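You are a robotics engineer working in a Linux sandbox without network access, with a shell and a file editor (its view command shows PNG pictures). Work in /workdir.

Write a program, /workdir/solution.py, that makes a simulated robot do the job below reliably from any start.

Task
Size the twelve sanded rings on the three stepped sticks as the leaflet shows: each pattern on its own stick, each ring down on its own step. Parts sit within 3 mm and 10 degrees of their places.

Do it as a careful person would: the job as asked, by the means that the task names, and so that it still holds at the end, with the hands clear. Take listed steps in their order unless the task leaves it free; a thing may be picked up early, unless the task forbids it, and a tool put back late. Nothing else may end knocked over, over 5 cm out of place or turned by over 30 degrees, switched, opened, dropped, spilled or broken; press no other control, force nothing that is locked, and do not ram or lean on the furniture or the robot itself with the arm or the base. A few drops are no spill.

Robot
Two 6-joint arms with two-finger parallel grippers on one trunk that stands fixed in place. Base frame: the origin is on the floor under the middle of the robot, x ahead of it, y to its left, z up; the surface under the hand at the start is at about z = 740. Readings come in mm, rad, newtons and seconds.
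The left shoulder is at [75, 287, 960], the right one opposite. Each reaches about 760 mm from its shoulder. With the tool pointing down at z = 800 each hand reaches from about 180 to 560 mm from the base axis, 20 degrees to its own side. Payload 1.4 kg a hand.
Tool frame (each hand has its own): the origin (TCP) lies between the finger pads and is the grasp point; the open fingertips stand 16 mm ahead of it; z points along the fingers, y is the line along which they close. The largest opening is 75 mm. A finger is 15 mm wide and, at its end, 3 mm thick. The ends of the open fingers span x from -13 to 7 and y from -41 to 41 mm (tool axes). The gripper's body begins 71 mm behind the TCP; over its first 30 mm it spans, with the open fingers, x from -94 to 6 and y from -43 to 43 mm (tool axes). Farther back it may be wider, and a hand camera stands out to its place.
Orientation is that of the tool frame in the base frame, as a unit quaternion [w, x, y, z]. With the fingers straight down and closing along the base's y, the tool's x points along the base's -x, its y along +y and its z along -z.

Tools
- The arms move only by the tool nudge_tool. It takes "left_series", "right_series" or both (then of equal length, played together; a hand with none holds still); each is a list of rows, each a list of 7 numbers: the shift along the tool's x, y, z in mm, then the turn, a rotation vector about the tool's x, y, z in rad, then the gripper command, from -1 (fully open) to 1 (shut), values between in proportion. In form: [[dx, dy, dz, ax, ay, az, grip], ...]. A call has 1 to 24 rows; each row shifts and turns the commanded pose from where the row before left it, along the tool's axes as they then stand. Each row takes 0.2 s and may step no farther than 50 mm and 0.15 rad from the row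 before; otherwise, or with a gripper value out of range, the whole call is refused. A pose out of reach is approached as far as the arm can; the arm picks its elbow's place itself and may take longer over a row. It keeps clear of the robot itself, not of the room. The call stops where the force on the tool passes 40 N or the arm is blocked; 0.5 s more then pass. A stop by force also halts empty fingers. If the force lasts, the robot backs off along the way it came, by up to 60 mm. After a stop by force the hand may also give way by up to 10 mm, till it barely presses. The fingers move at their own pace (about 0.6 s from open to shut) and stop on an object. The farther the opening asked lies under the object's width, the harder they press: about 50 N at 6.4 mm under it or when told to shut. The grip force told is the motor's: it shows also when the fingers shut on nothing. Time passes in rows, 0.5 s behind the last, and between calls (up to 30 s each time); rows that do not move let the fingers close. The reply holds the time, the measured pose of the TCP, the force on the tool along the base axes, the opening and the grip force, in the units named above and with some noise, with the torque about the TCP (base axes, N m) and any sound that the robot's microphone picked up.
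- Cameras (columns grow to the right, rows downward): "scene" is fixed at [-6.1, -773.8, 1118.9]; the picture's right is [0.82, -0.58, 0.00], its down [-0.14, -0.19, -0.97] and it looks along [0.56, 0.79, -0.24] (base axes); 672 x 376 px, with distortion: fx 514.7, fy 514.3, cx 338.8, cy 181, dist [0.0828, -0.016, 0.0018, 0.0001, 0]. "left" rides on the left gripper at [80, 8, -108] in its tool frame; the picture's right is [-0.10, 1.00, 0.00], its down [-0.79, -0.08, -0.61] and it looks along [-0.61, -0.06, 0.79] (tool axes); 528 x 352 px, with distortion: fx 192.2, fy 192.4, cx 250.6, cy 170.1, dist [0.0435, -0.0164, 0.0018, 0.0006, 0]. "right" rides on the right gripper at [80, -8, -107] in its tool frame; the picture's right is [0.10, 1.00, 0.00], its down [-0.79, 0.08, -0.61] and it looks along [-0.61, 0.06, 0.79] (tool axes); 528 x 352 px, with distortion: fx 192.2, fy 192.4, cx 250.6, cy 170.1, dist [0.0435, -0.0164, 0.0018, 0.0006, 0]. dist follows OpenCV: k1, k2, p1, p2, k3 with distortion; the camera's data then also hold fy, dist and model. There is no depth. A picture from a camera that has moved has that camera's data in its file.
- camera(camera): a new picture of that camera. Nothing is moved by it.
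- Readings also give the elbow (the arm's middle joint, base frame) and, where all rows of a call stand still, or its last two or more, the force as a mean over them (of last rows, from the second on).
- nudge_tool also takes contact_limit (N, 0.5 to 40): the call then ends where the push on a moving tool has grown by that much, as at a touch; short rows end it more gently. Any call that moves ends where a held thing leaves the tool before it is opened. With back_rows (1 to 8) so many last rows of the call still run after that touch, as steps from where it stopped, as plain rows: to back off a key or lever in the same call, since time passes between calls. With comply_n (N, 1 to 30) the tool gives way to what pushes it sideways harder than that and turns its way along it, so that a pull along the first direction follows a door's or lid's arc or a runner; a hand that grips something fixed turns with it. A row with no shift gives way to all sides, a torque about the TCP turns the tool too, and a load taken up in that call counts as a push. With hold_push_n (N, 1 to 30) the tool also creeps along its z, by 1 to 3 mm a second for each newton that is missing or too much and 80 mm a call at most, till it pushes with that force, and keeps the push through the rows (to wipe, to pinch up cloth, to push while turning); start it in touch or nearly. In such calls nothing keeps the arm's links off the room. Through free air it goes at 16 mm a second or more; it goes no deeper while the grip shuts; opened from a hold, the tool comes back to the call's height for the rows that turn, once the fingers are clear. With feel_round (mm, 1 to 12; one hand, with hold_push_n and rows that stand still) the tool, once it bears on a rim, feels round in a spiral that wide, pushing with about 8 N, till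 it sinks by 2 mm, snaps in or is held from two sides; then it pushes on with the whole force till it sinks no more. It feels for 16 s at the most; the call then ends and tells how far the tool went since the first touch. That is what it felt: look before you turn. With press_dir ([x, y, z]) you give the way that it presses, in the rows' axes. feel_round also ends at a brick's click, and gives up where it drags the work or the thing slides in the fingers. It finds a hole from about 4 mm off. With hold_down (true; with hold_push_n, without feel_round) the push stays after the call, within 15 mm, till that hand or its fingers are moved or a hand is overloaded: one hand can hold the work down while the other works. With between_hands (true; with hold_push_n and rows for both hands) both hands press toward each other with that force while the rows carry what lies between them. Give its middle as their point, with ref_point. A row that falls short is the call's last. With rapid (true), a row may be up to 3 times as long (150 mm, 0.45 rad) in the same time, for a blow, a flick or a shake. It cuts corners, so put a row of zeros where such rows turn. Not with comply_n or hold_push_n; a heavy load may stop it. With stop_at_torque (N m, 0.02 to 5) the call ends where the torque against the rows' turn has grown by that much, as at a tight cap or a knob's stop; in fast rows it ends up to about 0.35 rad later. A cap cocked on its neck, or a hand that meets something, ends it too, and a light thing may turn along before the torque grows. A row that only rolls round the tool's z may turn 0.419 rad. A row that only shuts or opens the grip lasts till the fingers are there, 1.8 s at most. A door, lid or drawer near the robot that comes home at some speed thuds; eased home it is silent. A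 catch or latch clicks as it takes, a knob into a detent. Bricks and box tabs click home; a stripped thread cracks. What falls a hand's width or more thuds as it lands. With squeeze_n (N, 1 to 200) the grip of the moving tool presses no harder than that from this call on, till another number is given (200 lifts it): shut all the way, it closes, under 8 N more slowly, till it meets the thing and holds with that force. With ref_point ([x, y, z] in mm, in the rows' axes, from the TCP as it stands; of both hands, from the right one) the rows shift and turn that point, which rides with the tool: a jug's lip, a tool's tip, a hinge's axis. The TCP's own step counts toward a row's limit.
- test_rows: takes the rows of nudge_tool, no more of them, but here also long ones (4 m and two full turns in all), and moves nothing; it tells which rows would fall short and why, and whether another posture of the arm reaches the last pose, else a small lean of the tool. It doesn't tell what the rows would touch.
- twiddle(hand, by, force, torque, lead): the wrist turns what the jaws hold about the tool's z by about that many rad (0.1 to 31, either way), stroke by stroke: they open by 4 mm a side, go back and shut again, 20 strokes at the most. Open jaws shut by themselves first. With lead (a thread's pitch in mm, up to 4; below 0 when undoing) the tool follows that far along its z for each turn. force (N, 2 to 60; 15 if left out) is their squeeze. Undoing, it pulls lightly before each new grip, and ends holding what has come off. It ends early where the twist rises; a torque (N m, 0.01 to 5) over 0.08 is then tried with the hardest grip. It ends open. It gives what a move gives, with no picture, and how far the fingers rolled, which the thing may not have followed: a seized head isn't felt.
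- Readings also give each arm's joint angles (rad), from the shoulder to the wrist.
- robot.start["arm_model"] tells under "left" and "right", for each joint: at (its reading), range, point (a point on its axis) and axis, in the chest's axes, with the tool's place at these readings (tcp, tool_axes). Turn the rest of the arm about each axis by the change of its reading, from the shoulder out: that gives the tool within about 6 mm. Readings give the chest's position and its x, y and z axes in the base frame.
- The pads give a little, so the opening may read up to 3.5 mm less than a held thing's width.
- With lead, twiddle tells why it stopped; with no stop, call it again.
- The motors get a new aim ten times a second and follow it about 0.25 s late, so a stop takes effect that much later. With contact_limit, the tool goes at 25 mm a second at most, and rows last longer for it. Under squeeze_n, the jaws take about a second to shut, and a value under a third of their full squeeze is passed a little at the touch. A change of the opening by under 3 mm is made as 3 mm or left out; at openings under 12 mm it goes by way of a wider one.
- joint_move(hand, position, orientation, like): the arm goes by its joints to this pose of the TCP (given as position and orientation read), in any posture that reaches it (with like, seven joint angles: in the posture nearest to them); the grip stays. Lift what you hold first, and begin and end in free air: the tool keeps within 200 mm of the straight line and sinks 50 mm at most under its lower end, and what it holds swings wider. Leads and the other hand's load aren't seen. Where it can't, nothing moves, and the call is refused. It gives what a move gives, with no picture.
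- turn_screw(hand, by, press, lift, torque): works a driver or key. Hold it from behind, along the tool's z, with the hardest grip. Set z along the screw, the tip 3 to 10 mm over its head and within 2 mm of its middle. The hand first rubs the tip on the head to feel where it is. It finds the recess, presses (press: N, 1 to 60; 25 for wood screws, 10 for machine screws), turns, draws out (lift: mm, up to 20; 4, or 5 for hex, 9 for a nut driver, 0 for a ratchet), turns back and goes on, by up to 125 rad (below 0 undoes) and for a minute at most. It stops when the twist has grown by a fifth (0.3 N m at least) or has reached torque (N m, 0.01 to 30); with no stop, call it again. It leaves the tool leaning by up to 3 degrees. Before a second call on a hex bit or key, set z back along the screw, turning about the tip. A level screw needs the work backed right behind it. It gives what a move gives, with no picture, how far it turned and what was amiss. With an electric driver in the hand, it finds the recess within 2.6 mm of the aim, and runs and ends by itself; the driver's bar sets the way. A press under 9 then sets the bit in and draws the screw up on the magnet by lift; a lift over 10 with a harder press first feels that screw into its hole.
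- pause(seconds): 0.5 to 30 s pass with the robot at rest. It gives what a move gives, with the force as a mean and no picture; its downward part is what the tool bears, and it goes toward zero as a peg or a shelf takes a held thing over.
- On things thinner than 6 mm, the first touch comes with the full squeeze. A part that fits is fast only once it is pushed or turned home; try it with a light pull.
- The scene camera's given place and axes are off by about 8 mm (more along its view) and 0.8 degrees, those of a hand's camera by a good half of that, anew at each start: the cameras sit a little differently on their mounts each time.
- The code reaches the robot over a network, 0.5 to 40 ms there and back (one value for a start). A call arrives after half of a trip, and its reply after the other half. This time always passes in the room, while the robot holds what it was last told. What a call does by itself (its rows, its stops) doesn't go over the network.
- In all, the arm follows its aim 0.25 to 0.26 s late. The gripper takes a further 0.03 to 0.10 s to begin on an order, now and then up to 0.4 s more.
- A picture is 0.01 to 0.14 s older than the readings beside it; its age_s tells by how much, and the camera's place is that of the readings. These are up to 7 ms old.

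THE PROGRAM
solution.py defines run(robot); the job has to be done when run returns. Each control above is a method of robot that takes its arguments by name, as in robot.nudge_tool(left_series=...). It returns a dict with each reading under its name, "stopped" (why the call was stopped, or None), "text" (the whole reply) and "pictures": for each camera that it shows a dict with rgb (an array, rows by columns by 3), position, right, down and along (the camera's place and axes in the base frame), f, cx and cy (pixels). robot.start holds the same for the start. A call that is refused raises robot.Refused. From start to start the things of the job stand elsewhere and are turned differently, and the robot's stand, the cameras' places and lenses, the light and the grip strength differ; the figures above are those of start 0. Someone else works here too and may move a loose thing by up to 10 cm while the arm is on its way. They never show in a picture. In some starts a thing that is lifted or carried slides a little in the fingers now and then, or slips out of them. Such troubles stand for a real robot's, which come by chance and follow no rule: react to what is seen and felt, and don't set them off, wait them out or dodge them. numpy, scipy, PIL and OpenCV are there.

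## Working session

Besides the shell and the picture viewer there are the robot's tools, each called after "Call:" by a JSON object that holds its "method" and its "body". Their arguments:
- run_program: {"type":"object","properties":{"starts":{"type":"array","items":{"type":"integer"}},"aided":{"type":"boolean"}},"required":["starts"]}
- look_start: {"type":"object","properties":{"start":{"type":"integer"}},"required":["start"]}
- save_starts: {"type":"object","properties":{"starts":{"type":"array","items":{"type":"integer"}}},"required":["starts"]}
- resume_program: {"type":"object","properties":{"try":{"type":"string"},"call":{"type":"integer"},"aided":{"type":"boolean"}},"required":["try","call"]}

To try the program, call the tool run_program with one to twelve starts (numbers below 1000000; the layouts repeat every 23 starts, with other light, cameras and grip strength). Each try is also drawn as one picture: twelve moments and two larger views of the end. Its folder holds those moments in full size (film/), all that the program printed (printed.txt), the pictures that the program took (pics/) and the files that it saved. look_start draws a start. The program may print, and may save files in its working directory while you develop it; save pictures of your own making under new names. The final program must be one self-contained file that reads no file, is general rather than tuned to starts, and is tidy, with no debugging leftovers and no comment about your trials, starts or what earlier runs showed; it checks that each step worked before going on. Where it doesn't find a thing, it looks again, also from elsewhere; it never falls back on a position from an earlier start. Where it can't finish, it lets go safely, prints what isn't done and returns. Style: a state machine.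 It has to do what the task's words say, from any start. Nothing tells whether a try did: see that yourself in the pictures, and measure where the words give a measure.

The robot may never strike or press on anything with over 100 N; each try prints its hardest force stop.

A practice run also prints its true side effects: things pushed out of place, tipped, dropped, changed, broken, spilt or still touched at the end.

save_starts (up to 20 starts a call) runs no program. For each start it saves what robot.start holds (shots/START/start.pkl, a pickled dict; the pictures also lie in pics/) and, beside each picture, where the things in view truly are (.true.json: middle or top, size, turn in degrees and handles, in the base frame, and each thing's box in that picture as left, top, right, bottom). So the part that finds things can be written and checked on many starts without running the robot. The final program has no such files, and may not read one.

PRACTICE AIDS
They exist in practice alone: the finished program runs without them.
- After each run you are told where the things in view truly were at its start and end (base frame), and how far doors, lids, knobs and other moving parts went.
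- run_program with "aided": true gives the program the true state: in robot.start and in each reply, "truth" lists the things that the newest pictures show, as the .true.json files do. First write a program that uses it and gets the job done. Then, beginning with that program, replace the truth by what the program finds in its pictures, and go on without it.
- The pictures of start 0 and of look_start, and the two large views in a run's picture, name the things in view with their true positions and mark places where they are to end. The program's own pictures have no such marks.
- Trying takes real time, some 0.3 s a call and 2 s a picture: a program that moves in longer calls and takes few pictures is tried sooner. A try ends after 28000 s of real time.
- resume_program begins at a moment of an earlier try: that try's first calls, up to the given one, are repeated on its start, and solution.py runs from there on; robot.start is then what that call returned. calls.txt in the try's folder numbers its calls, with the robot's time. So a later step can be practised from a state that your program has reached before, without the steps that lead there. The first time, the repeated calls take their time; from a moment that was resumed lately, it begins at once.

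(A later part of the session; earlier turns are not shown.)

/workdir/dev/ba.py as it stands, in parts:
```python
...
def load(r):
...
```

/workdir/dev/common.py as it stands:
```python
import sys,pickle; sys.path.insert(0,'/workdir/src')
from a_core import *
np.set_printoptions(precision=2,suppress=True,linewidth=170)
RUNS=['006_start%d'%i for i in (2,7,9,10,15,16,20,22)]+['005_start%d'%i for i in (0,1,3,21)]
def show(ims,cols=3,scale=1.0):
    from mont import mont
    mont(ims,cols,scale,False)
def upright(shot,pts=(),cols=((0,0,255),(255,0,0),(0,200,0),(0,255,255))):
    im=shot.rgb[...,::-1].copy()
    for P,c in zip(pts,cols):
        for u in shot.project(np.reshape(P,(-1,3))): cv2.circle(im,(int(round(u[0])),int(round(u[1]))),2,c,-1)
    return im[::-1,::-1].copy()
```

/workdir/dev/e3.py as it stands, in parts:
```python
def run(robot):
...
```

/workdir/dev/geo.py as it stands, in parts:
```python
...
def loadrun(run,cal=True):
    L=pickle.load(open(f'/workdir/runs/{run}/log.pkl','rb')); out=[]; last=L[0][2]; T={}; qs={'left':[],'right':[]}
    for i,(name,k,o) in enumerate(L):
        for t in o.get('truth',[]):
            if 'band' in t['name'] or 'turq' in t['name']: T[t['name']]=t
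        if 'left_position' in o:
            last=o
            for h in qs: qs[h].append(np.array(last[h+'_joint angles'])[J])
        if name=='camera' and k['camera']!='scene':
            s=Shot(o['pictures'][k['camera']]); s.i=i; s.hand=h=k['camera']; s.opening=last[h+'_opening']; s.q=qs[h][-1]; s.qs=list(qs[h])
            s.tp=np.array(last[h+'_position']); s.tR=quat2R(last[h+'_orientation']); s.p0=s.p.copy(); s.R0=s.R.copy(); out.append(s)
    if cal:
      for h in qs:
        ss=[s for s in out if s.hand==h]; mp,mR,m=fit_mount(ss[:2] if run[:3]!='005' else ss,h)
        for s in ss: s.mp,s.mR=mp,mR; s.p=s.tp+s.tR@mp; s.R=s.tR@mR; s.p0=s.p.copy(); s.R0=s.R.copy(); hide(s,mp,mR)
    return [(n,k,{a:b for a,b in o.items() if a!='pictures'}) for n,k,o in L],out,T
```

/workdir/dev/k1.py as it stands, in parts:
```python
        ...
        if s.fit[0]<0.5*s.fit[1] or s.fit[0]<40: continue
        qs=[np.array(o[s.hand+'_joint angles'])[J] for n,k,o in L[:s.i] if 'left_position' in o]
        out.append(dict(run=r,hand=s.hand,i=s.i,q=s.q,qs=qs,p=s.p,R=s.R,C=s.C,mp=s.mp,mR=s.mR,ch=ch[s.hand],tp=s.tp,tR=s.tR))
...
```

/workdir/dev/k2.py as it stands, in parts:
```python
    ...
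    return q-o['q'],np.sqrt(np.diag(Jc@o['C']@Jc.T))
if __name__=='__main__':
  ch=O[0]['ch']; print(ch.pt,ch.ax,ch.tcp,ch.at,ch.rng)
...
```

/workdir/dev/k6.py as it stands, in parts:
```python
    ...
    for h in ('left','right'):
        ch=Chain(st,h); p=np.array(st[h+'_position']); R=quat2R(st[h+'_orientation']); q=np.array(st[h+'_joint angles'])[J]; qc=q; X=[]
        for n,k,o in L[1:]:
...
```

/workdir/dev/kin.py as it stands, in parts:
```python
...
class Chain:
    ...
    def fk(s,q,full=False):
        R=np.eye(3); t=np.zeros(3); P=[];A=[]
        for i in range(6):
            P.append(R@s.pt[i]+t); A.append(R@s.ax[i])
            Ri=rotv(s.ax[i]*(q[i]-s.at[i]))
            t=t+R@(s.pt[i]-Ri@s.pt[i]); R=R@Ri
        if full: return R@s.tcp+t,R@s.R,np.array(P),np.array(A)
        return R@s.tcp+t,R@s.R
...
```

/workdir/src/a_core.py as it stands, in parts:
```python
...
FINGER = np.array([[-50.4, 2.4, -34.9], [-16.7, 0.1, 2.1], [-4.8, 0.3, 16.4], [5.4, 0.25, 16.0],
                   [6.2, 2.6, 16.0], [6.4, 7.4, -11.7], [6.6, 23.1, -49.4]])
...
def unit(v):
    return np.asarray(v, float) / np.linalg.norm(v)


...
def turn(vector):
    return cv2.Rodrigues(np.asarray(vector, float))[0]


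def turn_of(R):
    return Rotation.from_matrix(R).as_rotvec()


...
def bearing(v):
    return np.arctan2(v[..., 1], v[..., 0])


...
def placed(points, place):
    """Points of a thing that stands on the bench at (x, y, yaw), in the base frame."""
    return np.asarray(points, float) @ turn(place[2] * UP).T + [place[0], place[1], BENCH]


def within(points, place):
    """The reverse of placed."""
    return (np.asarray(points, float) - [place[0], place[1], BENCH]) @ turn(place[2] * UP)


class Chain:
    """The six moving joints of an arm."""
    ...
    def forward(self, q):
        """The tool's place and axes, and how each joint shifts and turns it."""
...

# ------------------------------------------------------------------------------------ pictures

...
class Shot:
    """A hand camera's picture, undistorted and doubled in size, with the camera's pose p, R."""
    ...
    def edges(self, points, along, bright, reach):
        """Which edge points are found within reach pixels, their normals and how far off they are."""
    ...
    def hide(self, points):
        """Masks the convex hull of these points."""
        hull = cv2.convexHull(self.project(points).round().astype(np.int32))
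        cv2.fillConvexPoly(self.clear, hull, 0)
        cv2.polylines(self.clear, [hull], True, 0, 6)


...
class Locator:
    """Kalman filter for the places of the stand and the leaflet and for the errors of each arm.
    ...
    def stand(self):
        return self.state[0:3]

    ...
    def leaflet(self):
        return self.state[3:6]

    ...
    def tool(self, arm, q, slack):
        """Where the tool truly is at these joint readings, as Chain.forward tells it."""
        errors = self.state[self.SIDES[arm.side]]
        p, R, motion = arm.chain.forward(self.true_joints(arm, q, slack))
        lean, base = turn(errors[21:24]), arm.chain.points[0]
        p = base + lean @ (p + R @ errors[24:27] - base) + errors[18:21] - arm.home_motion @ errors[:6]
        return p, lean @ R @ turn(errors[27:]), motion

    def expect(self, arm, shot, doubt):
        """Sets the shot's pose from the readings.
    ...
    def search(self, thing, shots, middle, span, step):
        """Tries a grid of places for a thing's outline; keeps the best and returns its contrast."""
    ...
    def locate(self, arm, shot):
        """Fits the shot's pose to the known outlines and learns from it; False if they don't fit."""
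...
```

```bash
cd /workdir/src; cat > c_arm.py <<'E'
from a_core import *


# ---------------------------------------------------------------------------------------- arms

class Arm:
    """One arm, moved and read in true poses: its errors and its joints' friction are made up for."""

    FRICTION = np.array([4, 16, 11, 12, 9, 7]) / 1000
    STRAIGHT_ELBOW = 0.58

    def __init__(self, robot, side, locator):
        self.robot, self.side, self.locator = robot, side, locator
        self.sign = 1 if side == "left" else -1
        self.chain = Chain(robot.start, side)
        self.read(robot.start)
        self.aim, self.slack, self.grip = self.q, np.zeros(6), -1.0
        self.friction = np.array([-self.FRICTION, self.FRICTION])
        p, R, motion = self.chain.forward(self.q)
        self.home_motion = motion[:3]
        shot = Shot(robot.start["pictures"][side])
        self.mount = (shot.p - p) @ R, R.T @ shot.R

    def read(self, reply):
        self.q = np.array(reply[self.side + "_joint angles"], float)[Chain.JOINTS]
        self.opening = float(reply[self.side + "_opening"])

    def pose(self):
        return self.locator.tool(self, self.q, self.slack)[:2]

    def solve(self, p, R, q=None):
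        """The joint readings that put the tool at this true pose, or None if it is out of reach."""
        def newton(forward, q):
            for _ in range(25):
                at, axes, motion = forward(q)
                miss = np.r_[p - at, 200 * turn_of(R @ axes.T)]
                if np.linalg.norm(miss) < 0.1:
                    return q
                motion = motion * np.repeat([[1], [200]], 3, 0)
                step = motion.T @ np.linalg.solve(motion @ motion.T + 30 * np.eye(6), miss)
                q = np.clip(q + step * min(1, 0.5 / np.abs(step).max()), low, high)
            return None

        low, high = self.chain.limits.T + [[0.08], [-0.08]]
        low[2] = self.STRAIGHT_ELBOW
        if q is None:
            q = np.r_[-self.sign * bearing(p - self.chain.points[0]), Locator.POSTURE[1:]]
        q = newton(lambda q: self.locator.tool(self, q, self.slack), q)
        return None if q is None or (q[2] < 1 and newton(self.chain.forward, q) is None) else q

    def line(self, p, R, stride, q=None):
        """The joints along a straight move to a pose, or None if it leaves the arm's reach."""
        q = self.q if q is None else q
        start, axes, _ = self.locator.tool(self, q, self.slack)
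        swing, path = turn_of(R @ axes.T), []
        count = int(max(np.linalg.norm(p - start), 300 * np.linalg.norm(swing)) / stride) + 1
        for part in np.linspace(0, 1, count + 1)[1:]:
            q = self.solve(start + part * (p - start), turn(part * swing) @ axes, q)
            if q is None:
                return None
            path.append(q)
        return path

    def follow(self, path, opening=None, rest=1, pressing=False, **options):
        """Runs through the joint readings, a row for each; False if the arm was stopped."""
        if opening is not None:
            self.grip = float(np.clip(1 - opening / 37.5, -1, 1))
        q, lead, aims, slacks = self.q, self.aim - self.q, [self.aim], [self.slack]
        if not pressing:
            lead = np.clip(lead, *self.friction)
        for target in path:
            lead = np.clip(lead + 12 * (target - q), *self.friction)
            aims.append(target + lead)
            slacks.append(np.clip(slacks[-1] + (target - q) / 0.003, -1, 1))
            q = target
        poses, rows = [self.chain.forward(aim) for aim in aims], []
        for (p0, R0, _), (p1, R1, _) in zip(poses, poses[1:]):
            swing = turn_of(R0.T @ R1)
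            parts = int(max(np.linalg.norm(p1 - p0) / 49, np.linalg.norm(swing) / 0.148)) + 1
            rows += [[*((p1 - p0) @ R0 @ turn(swing * k / parts) / parts), *(swing / parts)] for k in range(parts)]
        rows = [[float(x) for x in row] + [self.grip] for row in rows + [[0] * 6] * rest]
        before = self.q
        for first in range(0, len(rows), 24):
            reply = self.robot.nudge_tool(**{self.side + "_series": rows[first:first + 24]}, **options)
            self.read(reply)
            if reply["stopped"]:
                self.aim = self.q
                return False
        self.aim, self.slack = aims[-1], slacks[-1]
        if not pressing:
            lead = np.clip(self.aim - self.q, -self.FRICTION - 0.015, self.FRICTION + 0.015)
            self.aim = self.q + lead
            slid = (self.q - before) * self.slack > 0.003
            for friction, way in zip(self.friction, (-1, 1)):
                friction += 0.6 * (lead - friction) * (slid & (way * self.slack > 0.99))
            self.friction = np.clip(self.friction, [-self.FRICTION - 0.015, 0.2 * self.FRICTION],
                                    [-0.2 * self.FRICTION, self.FRICTION + 0.015])
        return True

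    def picture(self):
        return Shot(self.robot.camera(camera=self.side)["pictures"][self.side])

    def look(self):
        """A new picture with its true pose, and with the gripper masked out."""
        shot = self.picture()
        shot.p, shot.R = self.mount
        outward, mirror = np.array([0, self.opening / 2, 0]), np.array([1, self.sign, 1])
        finger = np.vstack([FINGER, [[6.5, 25, -50], [6.5, 25.5, -66], [6.5, 0, -84], [-75, 2, -70]]]) + outward
        shot.hide(finger)
        shot.hide(finger * [1, -1, 1])
        shot.hide((np.array([[6.5, y, z] for y in (-35.5, 24) for z in (-64, -74)]) + outward) * mirror)
        shot.hide(np.array([[6.5, y, z] for y in (-35, 41) for z in (-73, -110)]) * mirror)
        shot.located = self.locator.locate(self, shot) if self.locator.known else False
        return shot

    def calibrate(self, views):
        """Finds the camera's true seat on the hand from pictures of the fingers at known openings."""
        spans = [(0.35, 0.95, 6), (0.08, 0.92, 6), (0.2, 0.8, 4), (0.5, 0.5, 1), (0.12, 0.9, 6), (0.08, 0.9, 8)]
        brights = [(0, -1, 0)] * 3 + [(0.6, 0, 0.8)] + [(0, 1, 0)] * 2
        marks = np.array([(a + part * (b - a), unit(b - a), bright)
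                          for a, b, span, bright in zip(FINGER, FINGER[1:], spans, brights)
                          for part in np.linspace(*span)])
        (p, R), change = self.mount, np.zeros(6)
        stiffness = np.diag(1 / np.array([2.5, 3.5, 8, 0.005, 0.005, 0.005]) ** 2)
        for reach in (24, 16, 10, 6, 4, 4):
            information, pull, misses = stiffness.copy(), -stiffness @ change, []
            for shot, opening in views:
                shot.p, shot.R = p + R @ change[:3], R @ turn(change[3:])
                finger = marks + [[0, opening / 2, 0], [0, 0, 0], [0, 0, 0]]
                points, along, bright = np.vstack([finger, finger * [1, -1, 1]]).transpose(1, 0, 2)
                found, across, off = shot.edges(points, along, bright, reach)
                slope = shot.slope(points[found], across)
                drift = -np.hstack([slope @ R, np.cross(points[found] - shot.p, slope) @ R])
                weighted = drift.T / (0.25 + reach ** 2 / 360 + off ** 2 / 4)
                information, pull = information + weighted @ drift, pull + weighted @ off
                misses += list(np.abs(off))
            change += np.linalg.solve(information, pull)
        if np.sum(np.array(misses) < 1) < 1.2 * len(marks) * len(views):
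            return False
        self.mount = p + R @ change[:3], R @ turn(change[3:])
        return True
E
cd ../dev; cat > replay.py <<'E'
from common import *
from c_arm import *
import time
class Fake:
    def __init__(s,start): s.start=start
    def camera(s,camera): return s.now
def slack(qs):
    s=np.zeros(6)
    for a,b in zip(qs,qs[1:]): s=np.clip(s+(b-a)/0.003,-1,1)
    return s
def replay(run):
    L=pickle.load(open(f'/workdir/runs/{run}/log.pkl','rb')); fk=Fake(L[0][2]); lo=Locator(); arms={h:Arm(fk,h,lo) for h in ('left','right')}
    P={p[0]:p[1:] for p in pickle.load(open(f'/workdir/runs/{run}/ba.pkl','rb'))[0]}; pics=[]; qs={h:[arms[h].q] for h in arms}; T={}
    for i,(n,k,o) in enumerate(L):
        for t in o.get('truth',[]):
            if 'band' in t['name'] or 'turq' in t['name']: T[t['name']]=t
        if 'left_position' in o:
            for h,a in arms.items(): a.read(o); qs[h].append(a.q)
        if n=='camera' and k['camera']!='scene': a=arms[k['camera']]; pics.append((i,a,o,a.q,a.opening,slack(qs[a.side])))
    for h,a in arms.items():
        v=[(Shot(o['pictures'][h]),op) for i,b,o,q,op,sl in pics if b is a]; ok=a.calibrate(v[:2] if run[:3]=='006' else v)
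        if not ok: print('calibration failed',run,h)
    def look(p):
        i,a,o,a.q,a.opening,a.slack=p; fk.now=o; s=a.look(); s.i=i; s.arm=a; s.q=a.q; s.ba=P.get(i); return s
    pics=[p for p in pics if p[0] in P and p[3][2]>0.55]; first=pics[2 if run[:3]=='006' else 0]
    s=look(first); lo.expect(s.arm,s,1); c=lo.search(0,[s],np.array([650,0]),(110,150),6); lo.known=[0]
    S=[look(first)]+[look(p) for p in pics[:5]]; c2=lo.search(1,S,lo.stand[:2]+[70,0],(45,180),5); lo.known=[0,1]
    return lo,[look(p) for p in pics],T,(c,c2,[int(s.located) for s in S])
if __name__=='__main__':
  for r in sys.argv[1:] or RUNS:
    t=time.time(); lo,S,T,c=replay(r); fx=pickle.load(open(f'/workdir/runs/{r}/ba.pkl','rb'))[1]; E=[]
    for s in S:
        # error of the point 140 mm before the camera, in the stand's frame
        v=np.array([0,0,140.]); E.append(np.r_[within(s.p+s.R@v,lo.stand)-within(s.ba[0]+s.ba[1]@v,fx[3:6]),s.located,s.ba[3][0]])
    E=np.array(E); g=E[:,4]>50
    print(r,np.array(c[:2]),c[2],lo.stand-fx[3:6],'unlocated',(E[:,3]==0).sum(),'rms',np.sqrt((E[g,:3]**2).mean(0)),'max',np.abs(E[g,:3]).max(0),'%.2fs'%((time.time()-t)/len(S)))
E
python3 replay.py
```

```text
006_start2 [0.33 0.27] [1, 1, 1, 1, 1, 1] [2.46 1.3  0.  ] unlocated 0 rms [0.56 0.64 0.27] max [0.92 1.1  0.59] 0.16s
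006_start7 [0.53 0.31] [1, 1, 1, 1, 1, 1] [ 1.85 -0.23 -0.  ] unlocated 0 rms [0.55 0.4  0.42] max [1.32 0.74 1.07] 0.16s
006_start9 [0.44 0.3 ] [1, 1, 1, 1, 1, 1] [-0.3  -7.89 -0.  ] unlocated 0 rms [0.98 2.84 0.3 ] max [1.81 4.56 0.81] 0.15s
006_start10 [0.52 0.29] [1, 1, 1, 1, 1, 1] [1.62 1.49 0.01] unlocated 0 rms [0.77 0.37 0.44] max [1.61 0.76 1.13] 0.15s
006_start15 [0.64 0.33] [1, 1, 1, 1, 1, 1] [1.83 1.43 0.  ] unlocated 0 rms [0.46 0.54 0.39] max [0.82 0.97 0.82] 0.16s
006_start16 [0.6  0.29] [1, 1, 1, 1, 1, 1] [ 4.71  2.6  -0.01] unlocated 0 rms [1.83 2.77 0.22] max [3.4  4.45 0.55] 0.16s
006_start20 [0.46 0.29] [1, 1, 1, 1, 1, 1] [-0.38  5.9   0.01] unlocated 0 rms [0.56 3.58 0.28] max [1.42 5.68 0.85] 0.16s
006_start22 [0.49 0.27] [1, 1, 1, 1, 1, 1] [-0.76 -1.15 -0.  ] unlocated 0 rms [0.92 0.36 0.46] max [1.37 0.85 0.8 ] 0.16s
calibration failed 005_start0 left
005_start0 [0.26 0.26] [1, 1, 1, 1, 1, 1] [-0.74  3.94 -0.  ] unlocated 0 rms [0.93 1.16 0.3 ] max [2.88 2.48 0.63] 0.08s
005_start1 [0.44 0.23] [1, 1, 1, 1, 1, 1] [-1.63 -0.43 -0.01] unlocated 0 rms [1.45 5.14 0.37] max [ 2.6  33.02  0.96] 0.07s
005_start3 [0.38 0.21] [1, 1, 1, 1, 1, 1] [0.6  4.6  0.01] unlocated 0 rms [1.69 3.46 0.37] max [3.44 6.61 1.08] 0.07s
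005_start21 [0.49 0.24] [1, 1, 1, 1, 1, 1] [ 0.35 -0.68 -0.  ] unlocated 0 rms [1.72 0.76 0.45] max [3.82 1.95 1.24] 0.07s
```

```bash
cd /workdir/dev; cat > t7.py <<'E'
from replay import *
for r in ('006_start20','006_start16'):
    lo,S,T,c=replay(r); fx=pickle.load(open(f'/workdir/runs/{r}/ba.pkl','rb'))[1]
    print(within([*lo.leaflet[:2],BENCH],lo.stand),within([*fx[6:8],BENCH],fx[3:6]),lo.leaflet[2]-lo.stand[2],fx[8])
    v=np.array([0,0,140.])
    print(np.array([within(s.p+s.R@v,lo.stand)-within(s.ba[0]+s.ba[1]@v,fx[3:6]) for s in S]).T)
show([upright(s,[placed(lo.marks[0][:,0],lo.stand),placed(lo.marks[1][:,0],lo.leaflet)]) for s in (S[0],S[4],S[9],S[13])],2,0.8)
E
python3 t7.py
```

```text
[ 84.15 -49.21   0.  ] [ 84.11 -49.11   0.  ] 0.003932571966006101 0.005706993984736928
[[-0.01 -1.42 -0.64  0.56 -0.94 -0.11 -0.98  0.03 -0.01 -0.32  0.14 -0.02 -0.01  0.22  0.14  0.44]
 [ 4.62  4.47  5.03  4.64  5.68  5.57  5.47  4.81 -0.03  0.2   0.06  0.03 -0.36 -0.17 -0.05 -0.41]
 [ 0.05 -0.09  0.09 -0.2  -0.28  0.01 -0.17 -0.1  -0.85 -0.21 -0.28 -0.04  0.08 -0.31 -0.22 -0.27]]
[52.73 99.81  0.  ] [52.72 99.86  0.  ] 0.18926145105587291 0.18970736054504925
[[-1.91 -3.4  -2.45 -1.04 -3.07 -2.19 -3.07 -1.9  -1.62 -0.75 -0.59 -0.48 -0.27 -0.31  0.02 -0.17]
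 [-4.18 -4.45 -3.92 -4.21 -3.11 -3.19 -3.66 -4.19 -0.8  -0.5   0.27  0.18 -0.32  0.02 -0.27 -0.01]
 [ 0.25 -0.14 -0.03  0.12 -0.15  0.11 -0.2   0.01  0.11 -0.22 -0.55 -0.33 -0.05 -0.31 -0.21  0.1 ]]
```

```bash
cd /workdir/dev; cat > t7.py <<'E'
from replay import *
import a_core
old=Locator.fit
def fit(s,shot,prior):
    o=old(s,shot,prior); print(o[0][:3],o[0][3:6]*1e3,o[0][6:9],o[2:],round(o[0]@np.linalg.solve(prior,o[0]),1),s.stand,s.known); return o
Locator.fit=fit
lo,S,T,c=replay('006_start20')
E
python3 t7.py
```

```text
[5.2  1.63 0.8 ] [ 1.59 67.06  1.31] [-21.48  -7.64  -0.02] (np.int64(112), np.int64(114)) 3.3 [642.   -36.     0.08] [0]
[-0.3   3.88  2.13] [ -1.21  -7.42 -31.99] [ 0.36 -2.93 -0.03] (np.int64(101), np.int64(104)) 12.0 [620.52 -43.64   0.06] [0]
[-0.25  0.41 -0.97] [-6.32 -0.89 -4.62] [ 0.67 -0.62 -0.01] (np.int64(104), np.int64(106)) 2.0 [620.88 -46.58   0.03] [0]
[-0.5   0.19 -0.58] [0.23 2.94 0.15] [ 0.32 -0.24 -0.  ] (np.int64(112), np.int64(114)) 2.3 [621.55 -47.19   0.02] [0]
[0.64 0.56 0.72] [ 1.48 -2.72 -0.73] [ 0.37 -0.42 -0.  ] (np.int64(95), np.int64(97)) 1.8 [621.87 -47.44   0.02] [0]
[-0.23  1.1   0.63] [-0.11  0.65 -0.42] [ 1.01  0.27 -0.  ] (np.int64(78), np.int64(79)) 2.1 [622.24 -47.86   0.02] [0]
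[ 0.05 -0.6   0.28] [ 1.74 -3.3  -0.68] [-0.06 -0.48  0.  ] (np.int64(147), np.int64(159)) 2.1 [623.25 -47.59   0.02] [0, 1]
[-0.19  0.39 -0.55] [-1.08 -2.73 -1.17] [ 0.11 -0.13 -0.  ] (np.int64(164), np.int64(182)) 1.6 [623.19 -48.06   0.02] [0, 1]
[-0.4  -0.02 -0.45] [0.03 2.22 0.23] [ 0.1  -0.05 -0.  ] (np.int64(151), np.int64(163)) 1.5 [623.29 -48.19   0.02] [0, 1]
[0.31 0.23 0.34] [-0.89 -2.28  0.7 ] [0.09 0.07 0.  ] (np.int64(169), np.int64(188)) 1.0 [623.39 -48.25   0.02] [0, 1]
[-0.41  0.28  0.15] [ 0.48 -0.62  0.88] [ 0.14  0.31 -0.  ] (np.int64(195), np.int64(213)) 1.7 [623.48 -48.18   0.02] [0, 1]
[0.01 0.01 0.35] [ 0.42 -1.95  0.24] [0.06 0.1  0.  ] (np.int64(174), np.int64(188)) 0.9 [623.62 -47.87   0.02] [0, 1]
[-1.44  0.12  0.37] [ 1.78 -0.84  2.04] [-0.16 -0.31 -0.  ] (np.int64(162), np.int64(196)) 5.0 [623.68 -47.77   0.02] [0, 1]
[ 0.1  -0.31  0.45] [ 1.04 -1.28 -0.6 ] [-0.05 -0.15 -0.  ] (np.int64(157), np.int64(185)) 1.0 [623.52 -48.08   0.02] [0, 1]
[-3.38  2.79  1.05] [22.41 19.55  4.42] [ 1.65 -4.79 -0.  ] (np.int64(146), np.int64(171)) 3.4 [623.47 -48.23   0.02] [0, 1]
[ 1.74  0.89 -1.04] [10.57 -2.02 -3.47] [-0.89 -0.88 -0.  ] (np.int64(142), np.int64(153)) 4.4 [625.12 -53.01   0.02] [0, 1]
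[-0.88 -0.51 -0.37] [3.29 3.81 0.13] [ 0.32  0.04 -0.  ] (np.int64(152), np.int64(173)) 3.3 [624.23 -53.9    0.01] [0, 1]
[ 0.23 -0.21  0.5 ] [0.49 0.35 4.62] [0.04 0.1  0.  ] (np.int64(156), np.int64(180)) 2.5 [624.55 -53.86   0.01] [0, 1]
[-0.63 -0.21  0.06] [ 0.32 -0.47 -1.4 ] [ 0.08 -0.25  0.  ] (np.int64(161), np.int64(180)) 1.2 [624.58 -53.76   0.01] [0, 1]
[-0.22  0.22 -0.26] [1.37 1.76 0.13] [-0.02 -0.07 -0.  ] (np.int64(174), np.int64(197)) 0.7 [624.66 -54.     0.01] [0, 1]
[-0.61 -0.34  0.72] [-1.87 -1.29 -2.84] [0.02 0.21 0.  ] (np.int64(169), np.int64(195)) 2.7 [624.64 -54.07   0.01] [0, 1]
[-0.12  0.06  0.19] [-1.87  0.25 -0.38] [-0.01  0.11  0.  ] (np.int64(129), np.int64(175)) 1.1 [624.66 -53.86   0.01] [0, 1]
```

```bash
cd /workdir; ls; ls src dev runs; cat src/a_core.py
```

```text
dev
pics
runs
shots
solution.py
src
start0
v
dev:
acc.pkl
an1.py
ba.py
common.py
dims.json
e1.py
e2.py
e3.py
exlib.py
f1.py
f2.py
f3.py
f4.py
fing.pkl
fingfit.pkl
fix.py
geo.py
k1.py
k2.py
k3.py
k4.py
k5.py
k6.py
kin.pkl
kin.py
loc.py
mont.py
replay.py
t1.py
t2.py
t3.py
t4.py
t5.py
t6.py
t7.py
t8.py
t9.py
vis0.py

runs:
003_start3
004_start0
005_start0
005_start1
005_start21
005_start3
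006_start10
006_start15
006_start16
006_start2
006_start20
006_start22
006_start7
006_start9

src:
a_core.py
c_arm.py
import cv2
import numpy as np
from scipy.linalg import block_diag
from scipy.spatial.transform import Rotation

# Lengths are in mm and angles in rad. Heights count from the bench top; the stand's frame has
# its origin under the middle stick, x away from the robot and y to the left.
BENCH = 740.0
UP = np.array([0.0, 0.0, 1.0])
STAND = (-53, 37, -135, 135)
STAND_TOP = 26.0
STICK_Y = {"plain": 85.0, "beaded": 0.0, "stone": -85.0}
SEATS = (32.0, 50.0, 68.0, 86.0)
TIP = 132.0
DIAMETERS = (25.0, 23.0, 21.0, 19.0)
HEIGHTS = {"plain": 9.5, "beaded": 12.3, "stone": 10.9}
WALL = 1.2
LEAFLET_LEAN = 0.523

# Outline of a finger as its camera sees it: tool x, distance outside the pad, tool z.
FINGER = np.array([[-50.4, 2.4, -34.9], [-16.7, 0.1, 2.1], [-4.8, 0.3, 16.4], [5.4, 0.25, 16.0],
                   [6.2, 2.6, 16.0], [6.4, 7.4, -11.7], [6.6, 23.1, -49.4]])


# ------------------------------------------------------------------------------------ geometry

def unit(v):
    return np.asarray(v, float) / np.linalg.norm(v)


def wrap(angle):
    return (angle + np.pi) % (2 * np.pi) - np.pi


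def turn(vector):
    return cv2.Rodrigues(np.asarray(vector, float))[0]


def turn_of(R):
    return Rotation.from_matrix(R).as_rotvec()


def radial(angle):
    return np.stack([np.cos(angle), np.sin(angle), 0 * angle], -1)


def bearing(v):
    return np.arctan2(v[..., 1], v[..., 0])


def attitude(heading, tilt):
    """Tool axes with the fingers leaning forward from straight down and closing level."""
    return turn(heading * UP) @ turn([0, -tilt, 0]) @ np.diag([-1.0, 1.0, -1.0])


def placed(points, place):
    """Points of a thing that stands on the bench at (x, y, yaw), in the base frame."""
    return np.asarray(points, float) @ turn(place[2] * UP).T + [place[0], place[1], BENCH]


def within(points, place):
    """The reverse of placed."""
    return (np.asarray(points, float) - [place[0], place[1], BENCH]) @ turn(place[2] * UP)


class Chain:
    """The six moving joints of an arm."""

    JOINTS = [0, 1, 3, 4, 5, 6]

    def __init__(self, start, side):
        model, chest = start["arm_model"][side], np.array(start["chest axes"])
        self.zero, self.limits, points, axes = (
            np.array(model[key], float)[self.JOINTS] for key in ("at", "range", "point", "axis"))
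        self.points = points @ chest + start["chest position"]
        self.axes = np.array([unit(axis @ chest) for axis in axes])
        self.tcp = np.array(model["tcp"]) @ chest + start["chest position"]
        self.R = Rotation.from_matrix((np.array(model["tool_axes"]) @ chest).T).as_matrix()

    def forward(self, q):
        """The tool's place and axes, and how each joint shifts and turns it."""
        R, shift, points, axes = np.eye(3), np.zeros(3), [], []
        for point, axis, angle in zip(self.points, self.axes, q - self.zero):
            points.append(R @ point + shift)
            axes.append(R @ axis)
            R = R @ turn(axis * angle)
            shift = points[-1] - R @ point
        p = R @ self.tcp + shift
        return p, R @ self.R, np.hstack([np.cross(axes, p - np.array(points)), axes]).T


# ------------------------------------------------------------------------------------ pictures

def sample(image, uv, how=cv2.INTER_LINEAR):
    """The image's values at an array of (column, row) pairs."""
    count = uv.size // 2
    grid = np.zeros((count // 1024 + 1, 1024, 2), np.float32)
    grid.reshape(-1, 2)[:count] = uv.reshape(-1, 2)
    values = cv2.remap(image, grid, None, how)
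    return values.reshape((-1,) + image.shape[2:])[:count].reshape(uv.shape[:-1] + image.shape[2:])


class Shot:
    """A hand camera's picture, undistorted and doubled in size, with the camera's pose p, R."""

    def __init__(self, picture):
        rows, columns = picture["rgb"].shape[:2]
        lens = np.array([[picture["f"], 0, picture["cx"]], [0, picture["fy"], picture["cy"]], [0, 0, 1]])
        self.f, self.middle = 2 * picture["f"], 2 * lens[:2, 2]
        ideal = np.array([[self.f, 0, self.middle[0]], [0, self.f, self.middle[1]], [0, 0, 1]])
        u, v = cv2.initUndistortRectifyMap(lens, np.array(picture["dist"], float), None, ideal,
                                           (2 * columns, 2 * rows), cv2.CV_32FC1)
        self.rgb = cv2.remap(picture["rgb"], u, v, cv2.INTER_CUBIC, borderMode=cv2.BORDER_REPLICATE)
        self.gray = cv2.cvtColor(self.rgb, cv2.COLOR_RGB2GRAY).astype(np.float32) + 15
        self.clear = ((u > 1) & (u < columns - 2) & (v > 1) & (v < rows - 2)).astype(np.uint8)
        self.p = np.array(picture["position"], float)
        axes = np.array([picture["right"], picture["down"], picture["along"]]).T
        self.R = Rotation.from_matrix(axes).as_matrix()

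    def project(self, points):
        seen = (points - self.p) @ self.R
        return np.where(seen[..., 2:] > 5, self.f * seen[..., :2] / np.maximum(seen[..., 2:], 5) + self.middle, -1e4)

    def shows(self, uv):
        return sample(self.clear, uv, cv2.INTER_NEAREST) > 0

    def slope(self, points, across):
        """Pixels that each point moves along its picture direction, per mm along the base axes."""
        seen = (points - self.p) @ self.R
        depth = np.maximum(seen[:, 2:], 5)
        return self.f / depth * np.hstack([across, -(across * seen[:, :2]).sum(1, keepdims=True) / depth]) @ self.R.T

    def normals(self, points, along, bright):
        """Where edge points appear, and the picture direction across each toward its bright side."""
        uv = self.project(points)
        across = (self.project(points + 0.2 * along) - uv)[:, ::-1] * [1, -1]
        across *= np.sign(((self.project(points + 0.2 * bright) - uv) * across).sum(1, keepdims=True))
        return uv, across / (np.linalg.norm(across, axis=1, keepdims=True) + 1e-9)

    def edges(self, points, along, bright, reach):
        """Which edge points are found within reach pixels, their normals and how far off they are."""
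        uv, across = self.normals(points, along, bright)
        steps = np.arange(-reach - 3, reach + 4.0)
        probes = (uv[:, None, None] + steps[:, None, None] * across[:, None, None]
                  + np.array([[-2], [0], [2]]) * (across[:, ::-1] * [1, -1])[:, None, None])
        level, clear = sample(self.gray, probes).mean(2), self.shows(probes).all(2)
        rise = (level[:, 4:] + level[:, 3:-1] - level[:, 1:-3] - level[:, :-4]) / 2
        before, at, after = rise[:, :-2], rise[:, 1:-1], rise[:, 2:]
        contrast = at / (level[:, 3:-3] + 1)
        peak = (at > before) & (at >= after) & (contrast > 0.12) & clear[:, 6:] & clear[:, :-6]
        merit = peak * np.tanh(contrast / 0.5) * np.exp(-0.5 * (steps[3:-3] / reach) ** 2)
        found = np.flatnonzero(peak.any(1) & clear[:, reach + 3])
        best = found, merit[found].argmax(1)
        fraction = 0.5 * (before[best] - after[best]) / (before[best] - 2 * at[best] + after[best])
        return found, across[found], best[1] - reach + fraction

    def hide(self, points):
        """Masks the convex hull of these points."""
        hull = cv2.convexHull(self.project(points).round().astype(np.int32))
        cv2.fillConvexPoly(self.clear, hull, 0)
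        cv2.polylines(self.clear, [hull], True, 0, 6)


# ---------------------------------------------------------------------------------- localising

def outline(corners, counts, trim, face=UP, inside=1):
    """Points on a polygon's sides as (place, direction, bright side); inside is -1 if it is dark."""
    corners, marks = np.array(corners, float), []
    for a, b, count in zip(corners, np.roll(corners, -1, 0), counts):
        along, length = unit(b - a), np.linalg.norm(b - a)
        bright = np.cross(face, along)
        bright *= inside * np.sign(bright @ (corners.mean(0) - a))
        spots = np.linspace(trim, length - trim, count) if count > 1 else [length / 2]
        marks += [(a + spot * along, along, bright) for spot in spots]
    return np.array(marks)


def rectangle(x0, x1, y0, y1, z=0.0):
    return np.array([[x0, y0, z], [x1, y0, z], [x1, y1, z], [x0, y1, z]], float)


def stand_marks():
    """The edges of the paper strip and of the three labels."""
    labels = [outline(rectangle(-48.6, -31.4, y - 32.3, y + 32.3, STAND_TOP), (3, 7, 3, 7), 4)
              for y in STICK_Y.values()]
    return np.vstack([outline(rectangle(-207.9, -72.4, -230.2, 230.2, 0.4), (8, 24, 8, 24), 28)] + labels)


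def leaflet_marks():
    """The edges of the leaflet and of the stands that are printed on it."""
    sheet = np.array([[0, -1, 0], [np.sin(LEAFLET_LEAN), 0, np.cos(LEAFLET_LEAN)]])
    face = np.cross(*sheet)
    large = np.array([[-78.6, 80.4], [42.9, 62.4], [44.2, 51.3], [28.7, 33.9], [-93.2, 51.9], [-94.5, 62.6]])
    small = np.array([[-86.5, 198.7], [-5.0, 186.6], [-5.1, 179.2], [-14.1, 167.3], [-95.7, 179.4], [-96.3, 186.5]])
    panels = ([-100.9, 12.5], [0, 0], [100.9, 0], [201.8, 0], [-100.9, -132.3])
    return np.vstack([outline(rectangle(-210.5, 210.5, 3.2, 306.4)[:, :2] @ sheet, (12,) * 4, 8, face),
                      outline(rectangle(57.5, 194.7, 46.5, 92.6)[:, :2] @ sheet, (8, 4) * 2, 5, face, -1),
                      outline(large @ sheet, (8, 1, 2) * 2, 4, face, -1)]
                     + [outline((small + at) @ sheet, (4, 1, 1) * 2, 4, face, -1) for at in panels])


class Locator:
    """Kalman filter for the places of the stand and the leaflet and for the errors of each arm.

    An arm's errors are an offset, a gain and a play at each joint, a shift and a turn of its
    base, and a shift and a turn of its tool.
    """

    ERRORS = np.r_[np.array([8, 6, 4, 45, 28, 38, 1, 3, 3, 4, 9, 3, 2.5, 1, 0.5, 0.5, 1.5, 1]) / 1000,
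                   4, 5, 3, 0.004, 0.013, 0.002, 1.5, 1.5, 1.5, 0.007, 0.007, 0.004]
    POSTURE = np.array([0.4, 0.5, 1.6, 0.4, 1.57, 0.0])
    SIDES = {"left": slice(6, 36), "right": slice(36, 66)}

    def __init__(self):
        self.marks = [stand_marks(), leaflet_marks()]
        self.known = []
        self.state = np.zeros(66)
        self.spread = np.diag(np.r_[25, 25, 0.08, 10, 10, 0.05, self.ERRORS, self.ERRORS] ** 2)
        self.random = np.random.default_rng(0)

    @property
    def stand(self):
        return self.state[0:3]

    @property
    def leaflet(self):
        return self.state[3:6]

    def true_joints(self, arm, q, slack):
        offset, gain, play = self.state[self.SIDES[arm.side]][:18].reshape(3, 6)
        return q + offset + gain * (q - self.POSTURE) + play * slack

    def tool(self, arm, q, slack):
        """Where the tool truly is at these joint readings, as Chain.forward tells it."""
        errors = self.state[self.SIDES[arm.side]]
        p, R, motion = arm.chain.forward(self.true_joints(arm, q, slack))
        lean, base = turn(errors[21:24]), arm.chain.points[0]
        p = base + lean @ (p + R @ errors[24:27] - base) + errors[18:21] - arm.home_motion @ errors[:6]
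        return p, lean @ R @ turn(errors[27:]), motion

    def expect(self, arm, shot, doubt):
        """Sets the shot's pose from the readings.

        Returns how that pose and the two places depend on the state, and their covariance.
        """
        p, R, motion = self.tool(arm, arm.q, arm.slack)
        shot.p, shot.R = p + R @ arm.mount[0], R @ arm.mount[1]

        def lever(v):
            return np.block([[np.eye(3), np.cross(np.eye(3), v).T], [np.zeros((3, 3)), np.eye(3)]])

        to_camera, link = lever(shot.p - p), np.zeros((12, 66))
        link[6:, :6] = np.eye(6)
        link[:6, self.SIDES[arm.side]] = to_camera @ np.hstack([
            motion - np.vstack([arm.home_motion, np.zeros((3, 6))]), motion * (arm.q - self.POSTURE),
            motion * arm.slack, lever(p - arm.chain.points[0]), block_diag(R, R)])
        jitter = doubt * np.hstack([to_camera @ motion * 0.0012, np.diag([0.3] * 3 + [0.001] * 3)])
        return link, link @ self.spread @ link.T + block_diag(jitter @ jitter.T, np.zeros((6, 6)))

    def search(self, thing, shots, middle, span, step):
        """Tries a grid of places for a thing's outline; keeps the best and returns its contrast."""
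        shifts = np.stack(np.meshgrid(*[np.arange(-s, s + 1, step) for s in span], [0]), -1).reshape(-1, 1, 3)
        images = [cv2.GaussianBlur(np.log(shot.gray), (0, 0), 2.5) for shot in shots]
        best = (-1, None)
        for yaw in np.arange(-0.28, 0.3, 0.04):
            points, _, bright = self.marks[thing].transpose(1, 0, 2)
            sides = [placed(points + side * step * bright, (*middle, yaw)) + shifts for side in (1, -1)]
            merit = np.mean([self.contrast(shot, image, *map(shot.project, sides)).mean(1)
                             for shot, image in zip(shots, images)], 0)
            if merit.max() > best[0]:
                best = merit.max(), np.r_[middle + shifts[merit.argmax(), 0, :2], yaw]
        self.state[3 * thing:3 * thing + 3] = best[1]
        return best[0]

    @staticmethod
    def contrast(shot, image, bright, dark):
        return np.tanh((sample(image, bright) - sample(image, dark)) / 0.6) * (shot.shows(bright) & shot.shows(dark))

    def locate(self, arm, shot):
        """Fits the shot's pose to the known outlines and learns from it; False if they don't fit."""
        for doubt in (1, 3, 8):
            link, prior = self.expect(arm, shot, doubt)
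            change, posterior, matched, visible = self.fit(shot, prior)
            if matched >= max(20, 0.45 * visible) and change @ np.linalg.solve(prior, change) < 40:
                gain = self.spread @ link.T @ np.linalg.inv(prior)
                self.state += gain @ change
                self.spread -= gain @ (prior - posterior) @ gain.T
                self.spread = (self.spread + self.spread.T) / 2
                return True
        self.expect(arm, shot, 1)
        return False

    def fit(self, shot, prior):
        """The change of the pose and the places that best explains the picture's edges."""
        p, R, stiffness = shot.p, shot.R, np.linalg.inv(prior)

        def model(change):
            shot.p, shot.R = p + change[:3], turn(change[3:6]) @ R
            parts = []
            for thing in self.known:
                place = (self.state[:6] + change[6:])[3 * thing:3 * thing + 3]
                marks = self.marks[thing] @ turn(place[2] * UP).T
                moves = np.zeros((len(marks), 3, 12))
                moves[:, :2, 6 + 3 * thing:8 + 3 * thing] = np.eye(2)
                moves[:, :, 8 + 3 * thing] = np.cross(UP, marks[:, 0])
                points = marks[:, 0] + [place[0], place[1], BENCH]
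                moves[:, :, :3] = -np.eye(3)
                moves[:, :, 3:6] = np.cross((points - shot.p)[:, None], np.eye(3)).transpose(0, 2, 1)
                parts.append((points, marks[:, 1], marks[:, 2], moves))
            return [np.concatenate(column) for column in zip(*parts)]

        def flow(points, moves, across):
            return np.einsum("ki,kij->kj", shot.slope(points, across), moves)

        # While the outlines may be many pixels off, narrow them down by drawing guesses.
        change, cloud = np.zeros(12), 2 * prior
        for _ in range(14):
            points, along, bright, moves = model(change)
            uv, across = shot.normals(points, along, bright)
            near = (np.abs(uv - shot.middle) < 1.3 * shot.middle).all(1)
            points, moves, uv, across = points[near], moves[near], uv[near], across[near]
            drift = flow(points, moves, across)
            blur = np.sqrt(np.percentile((drift @ cloud * drift).sum(1), 80)) if near.any() else 0
            if blur < 3:
                break
            gap = np.clip(0.6 * blur, 3, 12)
            guesses = self.random.multivariate_normal(np.zeros(12), cloud, 600, method="cholesky")
            moved = uv + np.stack([guesses @ flow(points, moves, 0 * uv + axis).T for axis in np.eye(2)], -1)
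            image = cv2.GaussianBlur(np.log(shot.gray), (0, 0), gap / 2)
            merit = self.contrast(shot, image, moved + gap * across, moved - gap * across).sum(1)
            merit -= 0.5 * ((change + guesses) @ stiffness * (change + guesses)).sum(1)
            elite = guesses[np.argsort(-merit)[:40]]
            change, cloud = change + elite.mean(0), 0.8 * np.cov(elite.T) + 0.2 * cloud

        for reach in (9, 6, 4, 4):
            points, along, bright, moves = model(change)
            found, across, off = shot.edges(points, along, bright, reach)
            drift, step = flow(points[found], moves[found], across), np.zeros(12)
            for scale in (reach, reach / 2, reach / 3):
                weighted = drift.T / (1 + ((off - drift @ step) / scale) ** 2) ** 2
                information = stiffness + weighted @ drift
                step = np.linalg.solve(information, weighted @ off - stiffness @ change)
            change = change + step
        visible = shot.shows(shot.project(model(change)[0])).sum()
        return change, np.linalg.inv(information), (np.abs(off - drift @ step) < 1.2).sum(), visible
```

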